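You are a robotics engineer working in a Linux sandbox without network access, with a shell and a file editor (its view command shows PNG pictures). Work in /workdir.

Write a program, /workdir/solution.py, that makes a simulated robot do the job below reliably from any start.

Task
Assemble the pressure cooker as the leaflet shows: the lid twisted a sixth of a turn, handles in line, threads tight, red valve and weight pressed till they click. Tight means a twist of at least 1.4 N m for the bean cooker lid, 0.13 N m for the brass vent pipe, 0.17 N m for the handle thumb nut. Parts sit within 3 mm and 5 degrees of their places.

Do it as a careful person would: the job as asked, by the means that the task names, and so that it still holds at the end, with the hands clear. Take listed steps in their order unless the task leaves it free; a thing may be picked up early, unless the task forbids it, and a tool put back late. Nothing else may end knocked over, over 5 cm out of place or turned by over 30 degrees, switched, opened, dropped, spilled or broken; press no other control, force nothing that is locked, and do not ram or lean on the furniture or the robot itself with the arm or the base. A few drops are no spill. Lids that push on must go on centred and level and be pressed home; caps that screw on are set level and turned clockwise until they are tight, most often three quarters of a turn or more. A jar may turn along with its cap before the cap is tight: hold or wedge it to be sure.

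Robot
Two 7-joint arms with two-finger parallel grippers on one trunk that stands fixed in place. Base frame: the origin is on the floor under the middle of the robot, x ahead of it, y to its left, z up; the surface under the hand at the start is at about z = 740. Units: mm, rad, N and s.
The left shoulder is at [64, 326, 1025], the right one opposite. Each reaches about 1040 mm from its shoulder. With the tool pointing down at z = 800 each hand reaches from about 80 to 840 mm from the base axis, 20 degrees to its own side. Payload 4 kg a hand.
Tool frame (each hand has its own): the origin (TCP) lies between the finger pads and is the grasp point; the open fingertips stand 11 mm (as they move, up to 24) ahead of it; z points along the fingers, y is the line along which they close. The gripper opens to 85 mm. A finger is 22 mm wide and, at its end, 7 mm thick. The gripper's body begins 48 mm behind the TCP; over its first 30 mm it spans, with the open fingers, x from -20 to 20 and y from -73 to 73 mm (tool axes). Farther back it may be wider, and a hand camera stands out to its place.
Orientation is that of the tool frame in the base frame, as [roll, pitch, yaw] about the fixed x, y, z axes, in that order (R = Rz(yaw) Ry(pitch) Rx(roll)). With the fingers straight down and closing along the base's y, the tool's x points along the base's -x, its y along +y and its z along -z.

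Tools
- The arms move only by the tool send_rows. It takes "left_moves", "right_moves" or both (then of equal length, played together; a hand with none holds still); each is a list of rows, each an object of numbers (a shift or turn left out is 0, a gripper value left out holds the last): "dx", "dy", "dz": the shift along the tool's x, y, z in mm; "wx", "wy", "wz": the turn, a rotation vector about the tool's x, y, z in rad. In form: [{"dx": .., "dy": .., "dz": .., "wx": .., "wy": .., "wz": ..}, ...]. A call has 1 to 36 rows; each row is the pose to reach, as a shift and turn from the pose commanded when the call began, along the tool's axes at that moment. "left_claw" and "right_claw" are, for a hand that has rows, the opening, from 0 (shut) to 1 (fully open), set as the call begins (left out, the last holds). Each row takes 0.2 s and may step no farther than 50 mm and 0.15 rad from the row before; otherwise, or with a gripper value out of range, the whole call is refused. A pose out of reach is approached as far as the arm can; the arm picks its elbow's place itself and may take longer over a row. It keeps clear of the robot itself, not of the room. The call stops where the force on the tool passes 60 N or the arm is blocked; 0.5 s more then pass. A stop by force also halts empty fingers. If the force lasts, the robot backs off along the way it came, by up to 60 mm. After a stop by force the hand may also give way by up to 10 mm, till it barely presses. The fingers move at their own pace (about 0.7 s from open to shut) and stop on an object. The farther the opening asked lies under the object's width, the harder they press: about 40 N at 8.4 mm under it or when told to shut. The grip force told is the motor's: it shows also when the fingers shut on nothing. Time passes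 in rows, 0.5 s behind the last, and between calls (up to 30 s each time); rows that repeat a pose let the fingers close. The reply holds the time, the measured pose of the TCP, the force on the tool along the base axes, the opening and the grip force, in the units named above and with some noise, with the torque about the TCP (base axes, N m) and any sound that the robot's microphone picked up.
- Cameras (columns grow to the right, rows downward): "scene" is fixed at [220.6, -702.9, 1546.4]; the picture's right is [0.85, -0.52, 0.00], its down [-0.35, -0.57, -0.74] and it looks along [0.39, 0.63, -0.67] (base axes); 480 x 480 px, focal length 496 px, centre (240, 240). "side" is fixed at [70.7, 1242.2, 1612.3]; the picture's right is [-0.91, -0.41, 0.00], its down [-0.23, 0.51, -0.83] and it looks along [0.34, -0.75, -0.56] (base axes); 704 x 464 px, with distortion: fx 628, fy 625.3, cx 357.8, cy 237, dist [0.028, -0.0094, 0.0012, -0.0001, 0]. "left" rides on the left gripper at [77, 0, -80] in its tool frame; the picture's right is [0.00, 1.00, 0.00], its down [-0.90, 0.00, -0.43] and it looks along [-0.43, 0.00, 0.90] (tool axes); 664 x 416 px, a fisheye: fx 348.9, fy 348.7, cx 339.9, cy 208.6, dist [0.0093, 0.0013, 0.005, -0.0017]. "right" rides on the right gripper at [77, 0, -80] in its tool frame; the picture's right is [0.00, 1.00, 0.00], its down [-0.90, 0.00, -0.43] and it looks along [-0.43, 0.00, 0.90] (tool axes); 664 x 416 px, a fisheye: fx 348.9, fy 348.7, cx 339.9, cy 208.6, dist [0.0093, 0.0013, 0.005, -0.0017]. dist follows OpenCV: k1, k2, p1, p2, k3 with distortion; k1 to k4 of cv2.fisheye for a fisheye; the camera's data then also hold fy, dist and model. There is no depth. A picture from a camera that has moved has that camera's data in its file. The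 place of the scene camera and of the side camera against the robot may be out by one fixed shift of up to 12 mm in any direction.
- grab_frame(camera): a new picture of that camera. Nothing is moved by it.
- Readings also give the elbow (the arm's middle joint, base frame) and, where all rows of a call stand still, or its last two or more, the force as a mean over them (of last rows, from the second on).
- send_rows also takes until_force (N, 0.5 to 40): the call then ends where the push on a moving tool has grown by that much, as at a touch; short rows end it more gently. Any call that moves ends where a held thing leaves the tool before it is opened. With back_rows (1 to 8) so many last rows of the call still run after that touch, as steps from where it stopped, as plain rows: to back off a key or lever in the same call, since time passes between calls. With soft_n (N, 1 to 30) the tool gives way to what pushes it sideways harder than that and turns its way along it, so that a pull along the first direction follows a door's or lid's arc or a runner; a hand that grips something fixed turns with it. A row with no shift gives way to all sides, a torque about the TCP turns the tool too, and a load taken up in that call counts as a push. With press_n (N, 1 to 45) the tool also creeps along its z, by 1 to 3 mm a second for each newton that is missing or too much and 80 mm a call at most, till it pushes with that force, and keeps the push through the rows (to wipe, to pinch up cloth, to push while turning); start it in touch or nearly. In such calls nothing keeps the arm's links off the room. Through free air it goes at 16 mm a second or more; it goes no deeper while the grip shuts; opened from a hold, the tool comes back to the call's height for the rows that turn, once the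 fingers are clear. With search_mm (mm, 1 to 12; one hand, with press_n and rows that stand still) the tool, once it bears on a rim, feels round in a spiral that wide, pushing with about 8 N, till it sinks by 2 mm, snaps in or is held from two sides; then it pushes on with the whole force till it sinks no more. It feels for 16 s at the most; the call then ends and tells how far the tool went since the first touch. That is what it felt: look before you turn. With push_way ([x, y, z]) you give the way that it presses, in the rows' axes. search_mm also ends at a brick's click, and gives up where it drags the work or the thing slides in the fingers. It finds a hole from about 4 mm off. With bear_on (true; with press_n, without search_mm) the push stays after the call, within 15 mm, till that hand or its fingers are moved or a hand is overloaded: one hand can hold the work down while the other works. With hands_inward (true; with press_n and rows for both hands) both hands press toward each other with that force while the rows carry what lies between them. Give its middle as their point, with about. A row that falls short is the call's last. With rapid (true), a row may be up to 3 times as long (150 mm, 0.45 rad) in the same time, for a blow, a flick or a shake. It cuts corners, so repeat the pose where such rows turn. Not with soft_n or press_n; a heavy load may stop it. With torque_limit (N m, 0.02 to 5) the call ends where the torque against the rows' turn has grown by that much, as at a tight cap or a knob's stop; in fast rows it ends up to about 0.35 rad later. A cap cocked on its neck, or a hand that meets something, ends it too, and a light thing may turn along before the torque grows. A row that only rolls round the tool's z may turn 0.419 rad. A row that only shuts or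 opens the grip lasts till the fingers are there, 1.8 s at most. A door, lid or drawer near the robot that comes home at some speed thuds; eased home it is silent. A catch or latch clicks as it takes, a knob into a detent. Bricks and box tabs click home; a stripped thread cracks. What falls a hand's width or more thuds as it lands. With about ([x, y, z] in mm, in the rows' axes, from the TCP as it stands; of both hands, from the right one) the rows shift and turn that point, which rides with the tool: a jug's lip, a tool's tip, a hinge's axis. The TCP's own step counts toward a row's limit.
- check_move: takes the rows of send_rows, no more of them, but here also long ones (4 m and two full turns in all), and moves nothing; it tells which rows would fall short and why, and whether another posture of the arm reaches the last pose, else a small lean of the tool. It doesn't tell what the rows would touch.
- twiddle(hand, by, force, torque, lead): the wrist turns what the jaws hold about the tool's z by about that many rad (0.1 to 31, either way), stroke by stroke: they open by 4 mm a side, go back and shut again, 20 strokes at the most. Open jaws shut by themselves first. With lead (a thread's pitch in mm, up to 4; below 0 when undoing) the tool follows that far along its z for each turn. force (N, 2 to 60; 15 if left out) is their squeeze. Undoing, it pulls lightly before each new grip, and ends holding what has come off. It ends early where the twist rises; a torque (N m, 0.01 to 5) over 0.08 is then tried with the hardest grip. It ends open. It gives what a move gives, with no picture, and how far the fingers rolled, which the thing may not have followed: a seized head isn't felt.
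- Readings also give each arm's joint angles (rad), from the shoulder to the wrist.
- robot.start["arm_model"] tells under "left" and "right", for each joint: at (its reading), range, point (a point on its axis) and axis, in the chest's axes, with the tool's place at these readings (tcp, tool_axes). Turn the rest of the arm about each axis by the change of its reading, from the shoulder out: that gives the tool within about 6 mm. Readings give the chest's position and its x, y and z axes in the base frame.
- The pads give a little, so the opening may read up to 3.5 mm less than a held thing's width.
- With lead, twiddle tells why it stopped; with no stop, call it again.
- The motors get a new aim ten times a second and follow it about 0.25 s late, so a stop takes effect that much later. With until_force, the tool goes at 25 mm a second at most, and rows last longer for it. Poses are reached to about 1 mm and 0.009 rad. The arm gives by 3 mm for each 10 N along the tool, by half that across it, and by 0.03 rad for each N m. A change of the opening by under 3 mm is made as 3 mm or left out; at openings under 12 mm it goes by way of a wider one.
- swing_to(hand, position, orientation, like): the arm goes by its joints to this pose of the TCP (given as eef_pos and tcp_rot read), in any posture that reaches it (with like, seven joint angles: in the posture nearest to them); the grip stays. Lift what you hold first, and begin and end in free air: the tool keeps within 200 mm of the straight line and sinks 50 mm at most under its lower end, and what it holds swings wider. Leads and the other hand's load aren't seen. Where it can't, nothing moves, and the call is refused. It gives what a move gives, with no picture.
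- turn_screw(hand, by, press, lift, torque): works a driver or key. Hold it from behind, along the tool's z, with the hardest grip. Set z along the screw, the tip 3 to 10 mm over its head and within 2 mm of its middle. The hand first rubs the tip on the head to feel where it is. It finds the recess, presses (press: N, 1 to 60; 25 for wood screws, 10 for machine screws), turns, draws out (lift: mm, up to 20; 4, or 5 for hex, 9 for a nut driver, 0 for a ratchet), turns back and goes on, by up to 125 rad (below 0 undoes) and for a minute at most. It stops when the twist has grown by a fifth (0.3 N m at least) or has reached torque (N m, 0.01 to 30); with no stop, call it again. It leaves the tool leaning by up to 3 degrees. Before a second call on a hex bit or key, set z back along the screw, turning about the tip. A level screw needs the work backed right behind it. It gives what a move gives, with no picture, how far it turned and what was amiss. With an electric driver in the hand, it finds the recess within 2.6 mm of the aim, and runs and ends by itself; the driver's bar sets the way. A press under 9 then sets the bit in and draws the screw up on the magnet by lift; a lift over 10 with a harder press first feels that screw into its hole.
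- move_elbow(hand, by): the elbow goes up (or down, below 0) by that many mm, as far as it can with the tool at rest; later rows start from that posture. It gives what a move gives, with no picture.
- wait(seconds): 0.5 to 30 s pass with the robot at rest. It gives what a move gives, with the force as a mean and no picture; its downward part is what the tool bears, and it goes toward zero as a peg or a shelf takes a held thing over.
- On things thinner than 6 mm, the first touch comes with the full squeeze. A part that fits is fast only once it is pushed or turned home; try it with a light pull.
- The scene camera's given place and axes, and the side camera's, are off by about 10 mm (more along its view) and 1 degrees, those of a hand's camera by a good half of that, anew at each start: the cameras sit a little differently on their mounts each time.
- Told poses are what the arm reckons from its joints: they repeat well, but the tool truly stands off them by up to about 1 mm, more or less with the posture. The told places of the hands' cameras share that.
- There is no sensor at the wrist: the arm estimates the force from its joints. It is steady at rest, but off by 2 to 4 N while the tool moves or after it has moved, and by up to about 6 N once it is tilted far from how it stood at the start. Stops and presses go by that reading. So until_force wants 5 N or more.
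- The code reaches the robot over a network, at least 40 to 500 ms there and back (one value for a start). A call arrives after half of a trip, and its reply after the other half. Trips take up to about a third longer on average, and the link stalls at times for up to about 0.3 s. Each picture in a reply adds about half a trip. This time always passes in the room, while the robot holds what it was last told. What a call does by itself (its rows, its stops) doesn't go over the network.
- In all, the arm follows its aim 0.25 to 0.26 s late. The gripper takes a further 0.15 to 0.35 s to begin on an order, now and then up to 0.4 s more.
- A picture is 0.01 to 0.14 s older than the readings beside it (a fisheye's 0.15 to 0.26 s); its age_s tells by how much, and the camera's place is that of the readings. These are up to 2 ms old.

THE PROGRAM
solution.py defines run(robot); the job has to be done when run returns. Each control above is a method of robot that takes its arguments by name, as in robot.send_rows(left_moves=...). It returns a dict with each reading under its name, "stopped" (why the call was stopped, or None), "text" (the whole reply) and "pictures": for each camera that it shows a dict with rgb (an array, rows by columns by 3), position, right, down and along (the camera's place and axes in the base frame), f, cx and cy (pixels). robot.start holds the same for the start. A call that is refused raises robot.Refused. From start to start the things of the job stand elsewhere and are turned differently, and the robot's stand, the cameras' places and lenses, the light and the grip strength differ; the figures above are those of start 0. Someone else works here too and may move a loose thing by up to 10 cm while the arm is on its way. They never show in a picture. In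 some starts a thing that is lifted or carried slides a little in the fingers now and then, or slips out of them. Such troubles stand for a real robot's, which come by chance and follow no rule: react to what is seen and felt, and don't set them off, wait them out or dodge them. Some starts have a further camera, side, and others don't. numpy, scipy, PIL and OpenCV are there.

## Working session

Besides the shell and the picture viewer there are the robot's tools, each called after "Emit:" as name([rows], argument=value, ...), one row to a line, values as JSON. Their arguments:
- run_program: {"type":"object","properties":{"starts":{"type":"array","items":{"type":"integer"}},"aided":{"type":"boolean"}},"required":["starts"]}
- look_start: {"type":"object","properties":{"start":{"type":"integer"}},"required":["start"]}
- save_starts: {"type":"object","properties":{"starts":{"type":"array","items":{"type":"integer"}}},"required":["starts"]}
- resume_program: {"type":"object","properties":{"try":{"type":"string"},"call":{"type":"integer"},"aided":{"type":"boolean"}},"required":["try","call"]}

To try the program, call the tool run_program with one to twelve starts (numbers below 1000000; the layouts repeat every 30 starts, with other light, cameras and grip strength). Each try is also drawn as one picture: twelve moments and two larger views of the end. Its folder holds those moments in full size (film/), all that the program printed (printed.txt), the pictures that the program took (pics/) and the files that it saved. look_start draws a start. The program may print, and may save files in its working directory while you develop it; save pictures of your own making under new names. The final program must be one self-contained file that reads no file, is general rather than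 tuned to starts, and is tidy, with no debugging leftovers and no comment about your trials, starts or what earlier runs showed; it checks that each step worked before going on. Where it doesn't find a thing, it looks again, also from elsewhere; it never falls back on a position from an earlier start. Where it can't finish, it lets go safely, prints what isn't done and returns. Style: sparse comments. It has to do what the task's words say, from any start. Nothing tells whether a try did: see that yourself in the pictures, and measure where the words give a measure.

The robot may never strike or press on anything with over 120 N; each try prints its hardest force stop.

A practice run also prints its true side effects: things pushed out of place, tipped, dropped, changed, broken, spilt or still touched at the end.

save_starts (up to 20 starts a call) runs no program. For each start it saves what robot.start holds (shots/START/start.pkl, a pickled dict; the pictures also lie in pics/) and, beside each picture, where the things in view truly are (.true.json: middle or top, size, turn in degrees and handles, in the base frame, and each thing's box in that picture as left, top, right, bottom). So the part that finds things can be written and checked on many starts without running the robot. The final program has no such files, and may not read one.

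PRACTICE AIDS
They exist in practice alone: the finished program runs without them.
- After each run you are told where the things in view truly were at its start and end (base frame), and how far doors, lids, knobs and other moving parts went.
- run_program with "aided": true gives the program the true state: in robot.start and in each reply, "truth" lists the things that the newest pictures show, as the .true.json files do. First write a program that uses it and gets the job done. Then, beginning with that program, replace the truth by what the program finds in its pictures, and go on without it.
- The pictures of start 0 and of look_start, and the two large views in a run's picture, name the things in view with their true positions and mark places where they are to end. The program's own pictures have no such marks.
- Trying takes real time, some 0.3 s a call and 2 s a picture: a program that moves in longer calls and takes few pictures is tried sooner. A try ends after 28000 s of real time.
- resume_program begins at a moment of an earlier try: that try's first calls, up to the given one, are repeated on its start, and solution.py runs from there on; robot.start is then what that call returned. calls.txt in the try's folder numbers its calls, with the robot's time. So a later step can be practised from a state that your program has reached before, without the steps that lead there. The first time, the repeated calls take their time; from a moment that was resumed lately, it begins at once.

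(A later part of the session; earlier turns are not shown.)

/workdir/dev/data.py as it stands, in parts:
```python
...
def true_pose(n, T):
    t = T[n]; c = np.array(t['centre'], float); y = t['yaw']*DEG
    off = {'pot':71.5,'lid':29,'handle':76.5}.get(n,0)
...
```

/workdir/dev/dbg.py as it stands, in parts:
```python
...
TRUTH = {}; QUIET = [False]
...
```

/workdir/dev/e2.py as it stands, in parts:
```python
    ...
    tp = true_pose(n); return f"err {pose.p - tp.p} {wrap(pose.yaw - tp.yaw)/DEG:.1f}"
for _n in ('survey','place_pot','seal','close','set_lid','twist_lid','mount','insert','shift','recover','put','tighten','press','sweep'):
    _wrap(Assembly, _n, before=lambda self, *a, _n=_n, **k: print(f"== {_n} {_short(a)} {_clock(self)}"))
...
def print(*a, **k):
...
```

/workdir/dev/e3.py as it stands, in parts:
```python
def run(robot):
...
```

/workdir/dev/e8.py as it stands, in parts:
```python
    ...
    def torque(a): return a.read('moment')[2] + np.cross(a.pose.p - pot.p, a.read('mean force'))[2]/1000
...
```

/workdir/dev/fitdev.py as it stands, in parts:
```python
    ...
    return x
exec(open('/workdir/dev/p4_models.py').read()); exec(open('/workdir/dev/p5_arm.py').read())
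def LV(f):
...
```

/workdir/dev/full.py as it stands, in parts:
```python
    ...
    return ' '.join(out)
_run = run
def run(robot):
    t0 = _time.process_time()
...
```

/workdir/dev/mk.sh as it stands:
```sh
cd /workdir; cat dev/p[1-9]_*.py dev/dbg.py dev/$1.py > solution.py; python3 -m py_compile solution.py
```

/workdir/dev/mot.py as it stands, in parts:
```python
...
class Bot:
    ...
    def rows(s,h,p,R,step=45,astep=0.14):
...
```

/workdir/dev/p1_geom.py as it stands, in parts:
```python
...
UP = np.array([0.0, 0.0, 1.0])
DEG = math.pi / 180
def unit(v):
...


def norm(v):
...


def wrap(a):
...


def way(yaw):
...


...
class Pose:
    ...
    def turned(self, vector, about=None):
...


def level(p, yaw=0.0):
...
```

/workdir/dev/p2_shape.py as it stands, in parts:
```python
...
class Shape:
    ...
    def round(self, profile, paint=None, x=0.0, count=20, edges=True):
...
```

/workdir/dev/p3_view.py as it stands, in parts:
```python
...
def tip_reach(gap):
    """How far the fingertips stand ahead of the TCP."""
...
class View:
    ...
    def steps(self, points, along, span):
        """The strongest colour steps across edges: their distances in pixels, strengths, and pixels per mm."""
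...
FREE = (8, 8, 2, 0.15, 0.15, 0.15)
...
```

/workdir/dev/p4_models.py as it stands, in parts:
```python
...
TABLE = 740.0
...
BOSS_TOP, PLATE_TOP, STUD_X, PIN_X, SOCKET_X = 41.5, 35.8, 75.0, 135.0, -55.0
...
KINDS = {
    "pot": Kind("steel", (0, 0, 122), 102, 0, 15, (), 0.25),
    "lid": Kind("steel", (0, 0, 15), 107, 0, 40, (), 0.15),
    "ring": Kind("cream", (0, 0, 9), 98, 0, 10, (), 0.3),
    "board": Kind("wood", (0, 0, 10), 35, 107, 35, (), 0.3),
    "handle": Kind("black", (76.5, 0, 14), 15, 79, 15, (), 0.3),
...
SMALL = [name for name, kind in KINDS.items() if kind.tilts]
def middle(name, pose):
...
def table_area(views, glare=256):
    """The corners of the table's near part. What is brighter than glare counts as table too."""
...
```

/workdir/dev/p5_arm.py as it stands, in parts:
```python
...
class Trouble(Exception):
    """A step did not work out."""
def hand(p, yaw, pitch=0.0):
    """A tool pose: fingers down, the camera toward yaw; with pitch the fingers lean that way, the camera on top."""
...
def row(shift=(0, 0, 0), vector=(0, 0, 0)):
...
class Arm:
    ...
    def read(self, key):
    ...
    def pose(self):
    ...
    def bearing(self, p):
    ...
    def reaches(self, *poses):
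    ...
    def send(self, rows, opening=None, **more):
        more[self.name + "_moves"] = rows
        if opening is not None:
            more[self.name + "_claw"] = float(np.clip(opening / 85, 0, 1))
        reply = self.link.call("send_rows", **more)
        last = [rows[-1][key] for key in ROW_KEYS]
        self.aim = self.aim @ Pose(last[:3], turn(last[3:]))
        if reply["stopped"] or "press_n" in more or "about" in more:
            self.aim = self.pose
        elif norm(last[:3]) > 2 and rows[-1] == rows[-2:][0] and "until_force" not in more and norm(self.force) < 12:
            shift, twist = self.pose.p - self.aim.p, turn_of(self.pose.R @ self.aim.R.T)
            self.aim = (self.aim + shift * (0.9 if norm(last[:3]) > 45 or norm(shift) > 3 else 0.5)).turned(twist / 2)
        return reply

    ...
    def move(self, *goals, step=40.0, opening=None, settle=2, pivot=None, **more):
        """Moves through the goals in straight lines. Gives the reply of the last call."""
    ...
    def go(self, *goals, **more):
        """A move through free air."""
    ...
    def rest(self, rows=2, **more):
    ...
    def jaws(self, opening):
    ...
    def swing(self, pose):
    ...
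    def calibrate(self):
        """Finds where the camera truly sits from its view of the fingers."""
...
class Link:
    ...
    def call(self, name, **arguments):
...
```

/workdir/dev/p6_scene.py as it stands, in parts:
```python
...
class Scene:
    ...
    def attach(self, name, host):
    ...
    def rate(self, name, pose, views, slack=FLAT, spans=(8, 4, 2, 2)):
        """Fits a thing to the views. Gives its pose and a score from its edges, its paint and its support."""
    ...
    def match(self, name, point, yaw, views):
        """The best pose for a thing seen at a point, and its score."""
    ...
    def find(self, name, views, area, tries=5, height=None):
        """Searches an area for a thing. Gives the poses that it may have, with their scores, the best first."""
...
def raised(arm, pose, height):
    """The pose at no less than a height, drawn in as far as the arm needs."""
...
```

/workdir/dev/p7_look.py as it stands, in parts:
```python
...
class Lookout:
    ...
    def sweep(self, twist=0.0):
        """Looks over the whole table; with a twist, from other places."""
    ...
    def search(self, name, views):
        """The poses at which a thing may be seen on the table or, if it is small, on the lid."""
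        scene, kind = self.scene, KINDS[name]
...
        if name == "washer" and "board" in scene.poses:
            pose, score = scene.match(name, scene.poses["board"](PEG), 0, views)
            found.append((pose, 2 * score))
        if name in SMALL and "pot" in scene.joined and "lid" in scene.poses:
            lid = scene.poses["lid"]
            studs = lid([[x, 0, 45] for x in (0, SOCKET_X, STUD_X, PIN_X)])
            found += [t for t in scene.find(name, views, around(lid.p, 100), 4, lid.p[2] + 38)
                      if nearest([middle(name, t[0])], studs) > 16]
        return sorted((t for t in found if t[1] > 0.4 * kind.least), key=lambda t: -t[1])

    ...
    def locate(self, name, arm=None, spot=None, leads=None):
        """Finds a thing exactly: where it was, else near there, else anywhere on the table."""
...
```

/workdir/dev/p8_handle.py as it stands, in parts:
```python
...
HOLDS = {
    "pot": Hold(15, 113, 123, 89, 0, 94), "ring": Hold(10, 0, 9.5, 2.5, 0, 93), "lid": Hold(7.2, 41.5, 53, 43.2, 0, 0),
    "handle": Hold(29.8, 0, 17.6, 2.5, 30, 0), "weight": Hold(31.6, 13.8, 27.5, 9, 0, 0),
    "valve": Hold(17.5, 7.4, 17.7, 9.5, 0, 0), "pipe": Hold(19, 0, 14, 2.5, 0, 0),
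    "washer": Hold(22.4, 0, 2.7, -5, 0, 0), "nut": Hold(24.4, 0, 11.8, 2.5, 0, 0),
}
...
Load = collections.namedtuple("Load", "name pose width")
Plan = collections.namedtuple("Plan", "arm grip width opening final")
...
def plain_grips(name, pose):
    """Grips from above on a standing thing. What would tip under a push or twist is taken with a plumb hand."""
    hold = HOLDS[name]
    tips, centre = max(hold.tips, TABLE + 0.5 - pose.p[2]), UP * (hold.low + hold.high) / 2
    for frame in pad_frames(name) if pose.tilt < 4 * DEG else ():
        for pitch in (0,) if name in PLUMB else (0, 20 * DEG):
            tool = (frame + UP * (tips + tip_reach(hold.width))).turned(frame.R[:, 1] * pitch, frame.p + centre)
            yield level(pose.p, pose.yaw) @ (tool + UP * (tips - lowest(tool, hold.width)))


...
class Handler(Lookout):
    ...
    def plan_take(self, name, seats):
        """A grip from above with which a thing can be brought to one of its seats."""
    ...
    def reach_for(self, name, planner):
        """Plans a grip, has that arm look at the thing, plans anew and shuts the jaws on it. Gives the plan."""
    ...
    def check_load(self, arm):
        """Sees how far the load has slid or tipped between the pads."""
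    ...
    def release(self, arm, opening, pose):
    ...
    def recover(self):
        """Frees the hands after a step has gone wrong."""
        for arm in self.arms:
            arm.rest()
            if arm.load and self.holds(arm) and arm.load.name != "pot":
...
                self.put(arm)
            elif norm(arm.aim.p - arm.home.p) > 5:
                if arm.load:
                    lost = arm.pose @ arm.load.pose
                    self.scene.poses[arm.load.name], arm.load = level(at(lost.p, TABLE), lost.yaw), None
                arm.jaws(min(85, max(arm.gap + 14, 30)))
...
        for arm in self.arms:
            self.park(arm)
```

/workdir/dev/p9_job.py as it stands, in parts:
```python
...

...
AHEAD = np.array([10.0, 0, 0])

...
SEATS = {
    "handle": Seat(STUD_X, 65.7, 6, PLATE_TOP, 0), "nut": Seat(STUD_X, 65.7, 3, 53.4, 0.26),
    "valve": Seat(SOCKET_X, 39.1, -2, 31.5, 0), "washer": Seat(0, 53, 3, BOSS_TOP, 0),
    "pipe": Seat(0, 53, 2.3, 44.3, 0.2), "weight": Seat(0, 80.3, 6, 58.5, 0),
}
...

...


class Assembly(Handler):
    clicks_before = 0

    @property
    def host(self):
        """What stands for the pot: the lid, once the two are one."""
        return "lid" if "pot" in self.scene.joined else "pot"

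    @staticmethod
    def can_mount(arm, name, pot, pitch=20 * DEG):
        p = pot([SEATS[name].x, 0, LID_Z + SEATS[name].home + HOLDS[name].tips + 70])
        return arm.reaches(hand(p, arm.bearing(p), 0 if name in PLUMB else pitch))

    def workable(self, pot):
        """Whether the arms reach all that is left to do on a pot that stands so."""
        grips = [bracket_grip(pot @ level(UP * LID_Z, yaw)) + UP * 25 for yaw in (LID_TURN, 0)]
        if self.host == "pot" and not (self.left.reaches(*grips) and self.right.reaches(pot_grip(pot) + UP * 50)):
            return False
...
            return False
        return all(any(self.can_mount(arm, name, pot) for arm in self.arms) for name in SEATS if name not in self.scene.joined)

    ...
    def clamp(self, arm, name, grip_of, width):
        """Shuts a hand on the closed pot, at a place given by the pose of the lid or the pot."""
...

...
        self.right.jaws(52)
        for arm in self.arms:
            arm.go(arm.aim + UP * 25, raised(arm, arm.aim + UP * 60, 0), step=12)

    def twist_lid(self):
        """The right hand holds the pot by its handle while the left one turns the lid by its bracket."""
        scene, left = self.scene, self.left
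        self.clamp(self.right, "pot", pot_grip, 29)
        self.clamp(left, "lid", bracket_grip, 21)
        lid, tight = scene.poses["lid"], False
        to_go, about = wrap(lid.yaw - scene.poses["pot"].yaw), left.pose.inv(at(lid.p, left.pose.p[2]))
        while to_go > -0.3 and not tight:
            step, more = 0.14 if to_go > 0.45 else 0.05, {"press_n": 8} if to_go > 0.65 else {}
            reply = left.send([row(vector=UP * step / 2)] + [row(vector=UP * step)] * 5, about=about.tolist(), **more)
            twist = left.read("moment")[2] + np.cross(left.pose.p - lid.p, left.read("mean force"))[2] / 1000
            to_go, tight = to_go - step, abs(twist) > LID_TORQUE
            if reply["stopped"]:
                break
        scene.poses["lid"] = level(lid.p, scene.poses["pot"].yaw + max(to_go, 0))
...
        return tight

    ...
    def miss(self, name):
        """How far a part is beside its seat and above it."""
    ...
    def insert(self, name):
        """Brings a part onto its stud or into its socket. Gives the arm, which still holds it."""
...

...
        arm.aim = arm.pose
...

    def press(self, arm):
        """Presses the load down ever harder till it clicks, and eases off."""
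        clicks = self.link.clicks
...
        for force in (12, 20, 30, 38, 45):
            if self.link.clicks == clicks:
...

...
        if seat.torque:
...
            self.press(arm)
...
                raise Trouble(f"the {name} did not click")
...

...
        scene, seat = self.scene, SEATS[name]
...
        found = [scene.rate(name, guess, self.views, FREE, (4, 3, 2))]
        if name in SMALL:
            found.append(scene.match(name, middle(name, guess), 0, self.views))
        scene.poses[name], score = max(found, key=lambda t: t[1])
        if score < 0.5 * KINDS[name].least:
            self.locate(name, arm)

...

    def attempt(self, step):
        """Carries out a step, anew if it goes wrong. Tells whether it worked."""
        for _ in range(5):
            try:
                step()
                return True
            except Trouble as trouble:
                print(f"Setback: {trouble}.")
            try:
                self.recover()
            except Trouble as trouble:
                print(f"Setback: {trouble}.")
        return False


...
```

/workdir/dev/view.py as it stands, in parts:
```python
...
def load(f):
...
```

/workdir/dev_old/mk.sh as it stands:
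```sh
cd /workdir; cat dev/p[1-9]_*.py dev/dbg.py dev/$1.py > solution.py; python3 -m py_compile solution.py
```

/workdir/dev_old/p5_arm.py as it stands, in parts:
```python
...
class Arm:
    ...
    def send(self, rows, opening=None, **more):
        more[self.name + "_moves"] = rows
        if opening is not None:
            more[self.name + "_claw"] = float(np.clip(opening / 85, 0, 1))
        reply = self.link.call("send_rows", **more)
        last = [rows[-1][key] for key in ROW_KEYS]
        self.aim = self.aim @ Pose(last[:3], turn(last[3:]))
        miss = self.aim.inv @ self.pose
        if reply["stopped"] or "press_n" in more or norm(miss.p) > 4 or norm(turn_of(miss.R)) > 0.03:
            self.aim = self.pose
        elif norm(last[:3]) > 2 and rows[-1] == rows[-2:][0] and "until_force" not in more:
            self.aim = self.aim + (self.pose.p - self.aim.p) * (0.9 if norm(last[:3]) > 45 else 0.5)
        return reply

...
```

```bash
cd /workdir/dev && python3 - <<'E'
s=open('p9_job.py').read()
old=s[s.index("    def screw(self"):s.index("    def attempt(self")]
new='''    def twiddle(self, arm, by, torque):
        """Screws on. Tells whether the twist rose to the torque."""
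        stopped = self.link.call("twiddle", hand=arm.name, by=by, force=15, torque=torque, lead=1.0)["stopped"]
        arm.aim = arm.pose
        return "torque asked" in (stopped or "")

    def press(self, arm):
        """Presses the load down ever harder till it clicks, and eases off."""
        clicks = self.link.clicks
        push = (unit(-UP - SAG * way(arm.bearing(arm.aim.p))) @ arm.aim.R).tolist()
        for force in (12, 20, 30, 38, 45):
            if self.link.clicks == clicks:
                arm.rest(6, press_n=force, push_way=push)
        arm.rest(6, press_n=2, push_way=push)

    def fasten(self, arm):
        """Starts the load's thread or presses it home, if it needs that, and lets go."""
        name = arm.load.name
        seat, home = SEATS[name], self.scene.poses["lid"] @ level([SEATS[name].x, 0, SEATS[name].home])
        if seat.torque:
            self.twiddle(arm, 10, 0.08)
        elif name in SNAPPING:
            self.press(arm)
            if self.link.clicks == self.clicks_before and (arm.pose @ self.check_load(arm)).p[2] > home.p[2] + 3.5:
                raise Trouble(f"the {name} did not click")
        self.release(arm, HOLDS[name].width + 16, home + UP * 3 * bool(seat.torque))

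    def view_part(self, name, arm):
        """Finds a part that has been put on the lid."""
        scene, seat = self.scene, SEATS[name]
        above = np.clip(self.miss(name)[1], 0, 6)
        guess = self.locate("lid", arm, [seat.x, 0, seat.top + 25]) @ level([seat.x, 0, seat.home + above])
        found = [scene.rate(name, guess, self.views, FREE, (4, 3, 2))]
        if name in SMALL:
            found.append(scene.match(name, middle(name, guess), 0, self.views))
        scene.poses[name], score = max(found, key=lambda t: t[1])
        if score < 0.5 * KINDS[name].least:
            self.locate(name, arm)

    def tighten(self, name):
        """The right hand holds the cooker by the lid's handle while the left one screws a part tight."""
        scene, seat, hold = self.scene, SEATS[name], HOLDS[name]
        height = seat.home + self.miss(name)[1] + hold.tips + tip_reach(hold.width)
        self.clamp(self.right, "lid", handle_grip, 30)
        self.clamp(self.left, "lid", lambda lid: hand(lid([seat.x, 0, height]), self.left.bearing(lid.p)), hold.width)
        tight = any(self.twiddle(self.left, 20, seat.torque) for _ in range(4))
        scene.poses[name] = scene.poses["lid"] @ level([seat.x, 0, seat.home])
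        self.unclamp(hold.width + 16)
        if not tight:
            raise Trouble(f"the {name} did not get tight")

    def is_on(self, name):
        beside, above = self.miss(name)
        return beside < 2.5 and above < SEATS[name].top - SEATS[name].home - 1

    def mount(self, name):
        scene, arm = self.scene, self.left
        if not (self.is_on(name) and (SEATS[name].torque or name in SNAPPING)):
            self.clicks_before = self.link.clicks
            arm = self.insert(name)
        elif name in SNAPPING and self.link.clicks == self.clicks_before:
            arm = self.reach_for(name, lambda: self.plan_take(name, [scene.poses[name]])).arm
        if arm.load:
            self.fasten(arm)
        self.view_part(name, arm)
        if SEATS[name].torque and self.is_on(name):
            self.tighten(name)
            self.view_part(name, self.left)
        beside, above = self.miss(name)
        if beside > 2 or abs(above) > 1.8 or name in SNAPPING and self.link.clicks == self.clicks_before:
            raise Trouble(f"the {name} is not home")
        scene.attach(name, "lid")

'''
s=s.replace(old,new)
s=s.replace('''AHEAD = np''','''SNAPPING, SAG = ("valve", "weight"), 0.12
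AHEAD = np''')
s=s.replace('''class Assembly(Handler):''','''def handle_grip(lid):
    return hand(lid([225, 0, 55]), lid.yaw, -35 * DEG)


class Assembly(Handler):''')
s=s.replace('''        left.jaws(42)
        self.right.jaws(52)
        for arm in self.arms:
            arm.go(arm.aim + UP * 25, raised(arm, arm.aim + UP * 60, 0), step=12)
''','''        self.unclamp(42)
''')
s=s.replace('''    def twist_lid(self):''','''    def unclamp(self, opening):
        self.left.jaws(opening)
        self.right.jaws(52)
        for arm in self.arms:
            arm.go(arm.aim + UP * 25, raised(arm, arm.aim + UP * 60, 0), step=12)

    def twist_lid(self):''')
s=s.replace('''0 if SEATS[name].torque else pitch))''','''0 if name in PLUMB else pitch))''')
s=s.replace('''            return False
        return all(any(''','''            return False
        screwed = [name for name, seat in SEATS.items() if seat.torque and name not in self.scene.joined]
        if not all(self.can_mount(self.left, name, pot) and self.right.reaches(handle_grip(pot) + UP * (LID_Z + 55))
                   for name in screwed):
            return False
        return all(any(''')
open('p9_job.py','w').write(s)

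s=open('p8_handle.py').read()
s=s.replace('''Load = collections''','''PLUMB = ("pot", "nut", "valve", "pipe")
Load = collections''',1)
s=s.replace('''(0,) if name in ("nut", "pipe", "pot") else''','''(0,) if name in PLUMB else''')
s=s.replace("What is to be screwed or slid is taken with a plumb hand.","What would tip under a push or twist is taken with a plumb hand.")
s=s.replace("arm.move(raised(arm, arm.aim + UP * 40, 0), step=10, until_force=25)","arm.move(raised(arm, arm.pose + UP * 40, 0), step=10, until_force=25)")
s=s.replace("arm.move(arm.aim + UP * 20, raised(arm, arm.aim + UP * 60, 0), step=10)","arm.move(arm.pose + UP * 20, raised(arm, arm.pose + UP * 60, 0), step=10)")
open('p8_handle.py','w').write(s)

s=open('p5_arm.py').read()
s=s.replace('''rows[-1] == rows[-2:][0] and "until_force" not in more:''','''rows[-1] == rows[-2:][0] and "until_force" not in more and norm(self.force) < 12:''')
open('p5_arm.py','w').write(s)

s=open('p7_look.py').read()
s=s.replace('''        found = scene.find(name, views, table_area(views, 245) + [[-12], [12]])
''','''        area, on_pot = table_area(views, 245) + [[-12], [12]], TABLE + LID_Z + kind.middle[2]
        found = [] if name == "lid" and "pot" in scene.joined else scene.find(name, views, area)
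        if name == "lid" and "ring" in scene.joined:
            found += scene.find(name, views, area, height=on_pot)
''')
open('p7_look.py','w').write(s)
s=open('p4_models.py').read()
s=s.replace("POT_TOP, POT_LEDGE = 123.0, 117.0","POT_TOP, POT_LEDGE, LID_Z = 123.0, 117.0, 116.0")
open('p4_models.py','w').write(s)
s=open('p9_job.py').read()
s=s.replace("LID_Z, LID_TURN, LID_TORQUE = 116.0, 60 * DEG, 2.1","LID_TURN, LID_TORQUE = 60 * DEG, 2.1")
open('p9_job.py','w').write(s)
s=open('full.py').read()
s=s.replace("'screw','press'","'tighten','press'")
open('full.py','w').write(s)
E
cat > res.py <<'E'

def resumed(robot, joined):
    J = Assembly(robot)
    for a in J.arms:
        a.jaws(max(a.gap, 40)); a.go(raised(a, a.aim + UP*60, 1000)); a.swing(a.home)
    for a in J.arms: a.calibrate()
    J.link.call('grab_frame', camera='scene')
    J.table = table_area(J.sweep())
    for n in KINDS: J.scene.poses[n] = true_pose(n)
    J.scene.poses['lid'] += UP*1
    for n in joined: J.scene.attach(n, 'pot' if n == 'ring' else 'lid')
    return J
E
cat full.py res.py > e2.py; cat >> e2.py <<'E'
def _run(robot):
    J = resumed(robot, ('ring', 'pot', 'handle')); L = J.left
    J.view_part('nut', L)
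    seat, hold = SEATS['nut'], HOLDS['nut']
    height = seat.home + J.miss('nut')[1] + hold.tips + tip_reach(hold.width)
    J.clamp(J.right, "lid", handle_grip, 30)
    J.clamp(L, "lid", lambda lid: hand(lid([seat.x, 0, height]), L.bearing(lid.p)), hold.width)
    def st(tag):
        J.link.call('grab_frame', camera='left')
        print('Setback', tag, 'yaw %.2f' % L.pose.yaw, 'pot', TRUTH['lid']['yaw'], 'nut', TRUTH['nut']['yaw'])
    st('start'); print('Setback', J.twiddle(L, 12, 0.08)); st('tw')
    L.go(L.aim.turned(UP*wrap(L.bearing(L.aim.p) + 0.6 - L.aim.yaw)))
    L.jaws(0)
    for k in range(5):
        out = []
        for j in range(5):
            L.send([row(vector=UP*0.05)]*5); out.append(float(L.read('moment')[2]))
            if 'heard' in J.link.readings['text']: out.append('HEARD')
        st(str(out))
    J.unclamp(40)
    J.view_part('nut', L); J.scene.attach('nut', 'lid')
    J.mount('valve')
E
sh mk.sh e2
```

```text
(no output)
```

Emit:
resume_program(try="042_start7", call=317, aided=true)

```text
start 7: the program ran to its end; ended at 887 s after 37 calls; force stops 0; side effects: none; picture: runs/044_start7/film.png
truly, at the start (base frame, mm): bean cooker pot middle [621.0, 5.0, 801.0], turned -93.0 degrees; cooker sealing ring middle [642.0, -308.0, 745.0], turned -88.0 degrees; cooker lid handle middle [426.0, 226.0, 749.0], turned -87.0 degrees; valve washer middle [465.0, -145.0, 759.0], turned -90.0 degrees; bean cooker lid middle [615.0, 388.0, 773.0], turned 165.0 degrees; handle thumb nut middle [418.0, -344.0, 751.0], turned 5.0 degrees; red safety valve middle [464.0, -25.0, 750.0], turned 119.0 degrees; brass vent pipe middle [540.0, -347.0, 748.0], turned 128.0 degrees; valve weight middle [696.0, -383.0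, 766.0], turned -62.0 degrees; valve board middle [465.0, -200.0, 753.0], turned -90.0 degrees
truly, at the end (base frame, mm): bean cooker pot middle [563.0, 34.0, 801.0], turned -91.0 degrees; cooker lid handle middle [562.0, -46.0, 900.0], turned -91.0 degrees; valve washer middle [465.0, -145.0, 759.0], turned -90.0 degrees; bean cooker lid middle [564.0, 76.0, 888.0], turned -91.0 degrees; handle thumb nut middle [563.0, 30.0, 916.0], turned 26.0 degrees; red safety valve middle [464.0, -25.0, 750.0], turned 119.0 degrees; brass vent pipe middle [435.0, -459.0, 749.0], turned -120.0 degrees; valve weight middle [541.0, -480.0, 756.0], turned -88.0 degrees
Traceback (most recent call last):
  File "solution.py", line 1755, in run
    try: _run(robot)
         ~~~~^^^^^^^
  File "solution.py", line 1771, in _run
    J = resumed(robot, ('ring', 'pot', 'handle')); L = J.left
  File "solution.py", line 1766, in resumed
    for n in KINDS: J.scene.poses[n] = true_pose(n)
                                       ~~~~~~~~~^^^
  File "solution.py", line 1699, in true_pose
    t = (T or TRUTH)[n]; c = np.array(t['centre'], float); y = t['yaw']*DEG
        ~~~~~~~~~~~~^^^
KeyError: 'ring'

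cpu 1 lid 1/-0/0 han 1/0 nut 0/2 val 211/-146 was 269/-139 pip 579/-168 wei 585/-174
```

```bash
cd /workdir; grep -A9 '== press' $(ls -d runs/*_start7 | tail -1)/log.txt | sed 's/,.push_way[^]]*]//' | cut -c1-150
```

```text
(no output)
```

```bash
cd /workdir/dev && sed -i "s/for n in KINDS: J.scene.poses\[n\] = true_pose(n)/for n in KINDS: J.scene.poses[n] = true_pose(n) if n in TRUTH else true_pose('pot') + UP*117/" res.py e2.py && sh mk.sh e2
```

```text
(no output)
```

Emit:
resume_program(try="042_start7", call=317, aided=true)

```text
start 7: the program ran to its end; ended at 1183 s after 168 calls; force stops 0; side effects: none; picture: runs/045_start7/film.png
truly, at the start (base frame, mm): bean cooker pot middle [621.0, 5.0, 801.0], turned -93.0 degrees; cooker sealing ring middle [642.0, -308.0, 745.0], turned -88.0 degrees; cooker lid handle middle [426.0, 226.0, 749.0], turned -87.0 degrees; valve washer middle [465.0, -145.0, 759.0], turned -90.0 degrees; bean cooker lid middle [615.0, 388.0, 773.0], turned 165.0 degrees; handle thumb nut middle [418.0, -344.0, 751.0], turned 5.0 degrees; red safety valve middle [464.0, -25.0, 750.0], turned 119.0 degrees; brass vent pipe middle [540.0, -347.0, 748.0], turned 128.0 degrees; valve weight middle [696.0, -383.0, 766.0], turned -62.0 degrees; valve board middle [465.0, -200.0, 753.0], turned -90.0 degrees
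truly, at the end (base frame, mm): bean cooker pot middle [563.0, 34.0, 801.0], turned -91.0 degrees; cooker lid handle middle [563.0, -45.0, 900.0], turned -91.0 degrees; valve washer middle [465.0, -145.0, 759.0], turned -90.0 degrees; bean cooker lid middle [564.0, 76.0, 888.0], turned -91.0 degrees; handle thumb nut middle [564.0, 30.0, 915.0], turned 4.0 degrees; red safety valve middle [566.0, 160.0, 897.0], turned -125.0 degrees; brass vent pipe middle [435.0, -459.0, 749.0], turned -120.0 degrees; valve weight middle [541.0, -480.0, 756.0], turned -88.0 degrees; valve board middle [465.0, -200.0, 753.0], turned -90.0 degrees; pressure cooker leaflet middle [950.0, -13.0, 873.0], turned -109.0 degrees
#61 Setback start yaw -0.42 pot -91.0 nut 26.0
#62 Setback True
#63 Setback tw yaw -2.51 pot -91.0 nut 22.0
#73 Setback [0.08, 0.01, 0.02, -0.03, 0.06] yaw -0.18 pot -91.0 nut 18.0
#79 Setback [-0.04, 0.08, 0.11, 0.2, 0.24] yaw -0.43 pot -91.0 nut 13.0
#85 Setback [0.36, 0.22, 0.39, 0.52, 0.27] yaw -0.68 pot -91.0 nut 4.0
#91 Setback [0.34, 0.32, 0.15, 0.18, 0.21] yaw -0.93 pot -91.0 nut 3.0
#97 Setback [0.15, 0.09, 0.11, 0.03, 0.13] yaw -1.18 pot -91.0 nut 3.0
cpu 26 lid 1/-0/0 han 2/0 nut 1/1 val 1/0 was 269/-139 pip 579/-168 wei 585/-174
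```

```bash
cd /workdir; grep -A9 '== press' $(ls -d runs/*_start7 | tail -1)/log.txt | sed 's/,.push_way[^]]*]//' | cut -c1-150
```

```text
== press left [#156 t1158.8]
  #157 1160.8 send l {'press_n': 12} p[566.6,159.3,926.0] F[-1.2,0.2,12.4] M[0.14,-0.02,-0.13] g17.7/33.6 
  #158 1162.6 send l {'press_n': 20} p[566.3,159.5,921.9] F[-0.2,-0.5,20.8] M[0.24,0.19,-0.12] g17.7/34.2 heard: snap
  #159 1164.5 send l {'press_n': 2} p[566.0,159.5,922.0] F[3.6,-1.3,1.6] M[0.19,-0.07,-0.12] g17.7/33.9 
  #160 1165.8 send l {'left_claw': 0.39} p[565.9,159.4,922.0] F[1.2,-1.8,0.8] M[0.22,0.08,-0.13] g33.2/0.0 
  #161 1166.9 send l  p[566.0,159.5,922.0] F[1.3,-1.9,0.9] M[0.22,0.07,-0.14] g33.2/0.1 
  #162 1169.0 send l  p[566.1,159.4,971.8] F[-0.5,-1.7,-1.6] M[0.08,-0.22,-0.07] g33.2/0.0 
   miss valve 0.0 0.0
  #163 1173.7 send l {'left_claw': 1.0} p[566.4,159.3,965.7] F[-0.5,-0.6,-0.9] M[-0.01,-0.21,0.07] g85.2/0.1 
  #164 look left
```

```bash
cd /workdir/dev && python3 - <<'E'
s=open('p9_job.py').read()
old=s[s.index("    def twiddle(self"):s.index("    def press(self")]
new='''    def twiddle(self, arm, by):
        """Runs a thread down lightly. Tells whether it has met resistance."""
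        stopped = self.link.call("twiddle", hand=arm.name, by=by, force=15, torque=0.08, lead=1.0)["stopped"]
        arm.aim = arm.pose
        return bool(stopped)

    @staticmethod
    def wrench(arm, torque, opening):
        """One firm stroke in small steps. Tells whether the twist has grown by the torque."""
        def step():
            arm.send([row(vector=UP * 0.05)] * 3)
            return arm.read("moment")[2]

        arm.go(hand(arm.aim.p, arm.bearing(arm.aim.p) + 0.9), opening=opening)
        idle = np.mean([step() for _ in range(5)])
        arm.jaws(0)
        twists = [idle] * 3
        while len(twists) < 30 and np.mean(twists[-4:]) < idle + torque:
            twists.append(step())
        arm.jaws(opening)
        return np.mean(twists[-4:]) >= idle + torque

'''
s=s.replace(old,new)
s=s.replace("self.twiddle(arm, 10, 0.08)","self.twiddle(arm, 10)")
s=s.replace("tight = any(self.twiddle(self.left, 20, seat.torque) for _ in range(4))","tight = any(self.twiddle(self.left, 20) and self.wrench(self.left, seat.torque, hold.width + 16) for _ in range(5))")
s=s.replace("53.4, 0.26)","53.4, 0.3)").replace("44.3, 0.2)","44.3, 0.28)")
open('p9_job.py','w').write(s)
s=open('full.py').read()
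s=s.replace("_run = run\n",'''_wr = Assembly.wrench
def _wrench(arm, torque, opening):
    seq, send = [], arm.send
    def s2(rows, *a, **k):
        r = send(rows, *a, **k)
        if len(rows) == 3 and rows[0]['wz'] == 0.05: seq.append(round(100 * arm.read('moment')[2]))
        if 'heard' in r['text']: seq.append(re.search('heard:.*', r['text'])[0])
        return r
    arm.send = s2; QUIET[0] = True
    try: r = _wr(arm, OVER or torque, opening)
    finally: del arm.send; QUIET[0] = False
    print('   wrench', r, ' '.join(map(str, seq[:5])), '|', ' '.join(map(str, seq[5:])))
    return r or (OVER and max(x for x in seq if not isinstance(x, str)) > 35)
Assembly.wrench = staticmethod(_wrench); OVER = 0
_run = run
''')
open('full.py','w').write(s)
E
cat full.py > e3.py; echo "OVER = 0.7" >> e3.py; sh mk.sh e3
```

```text
(no output)
```

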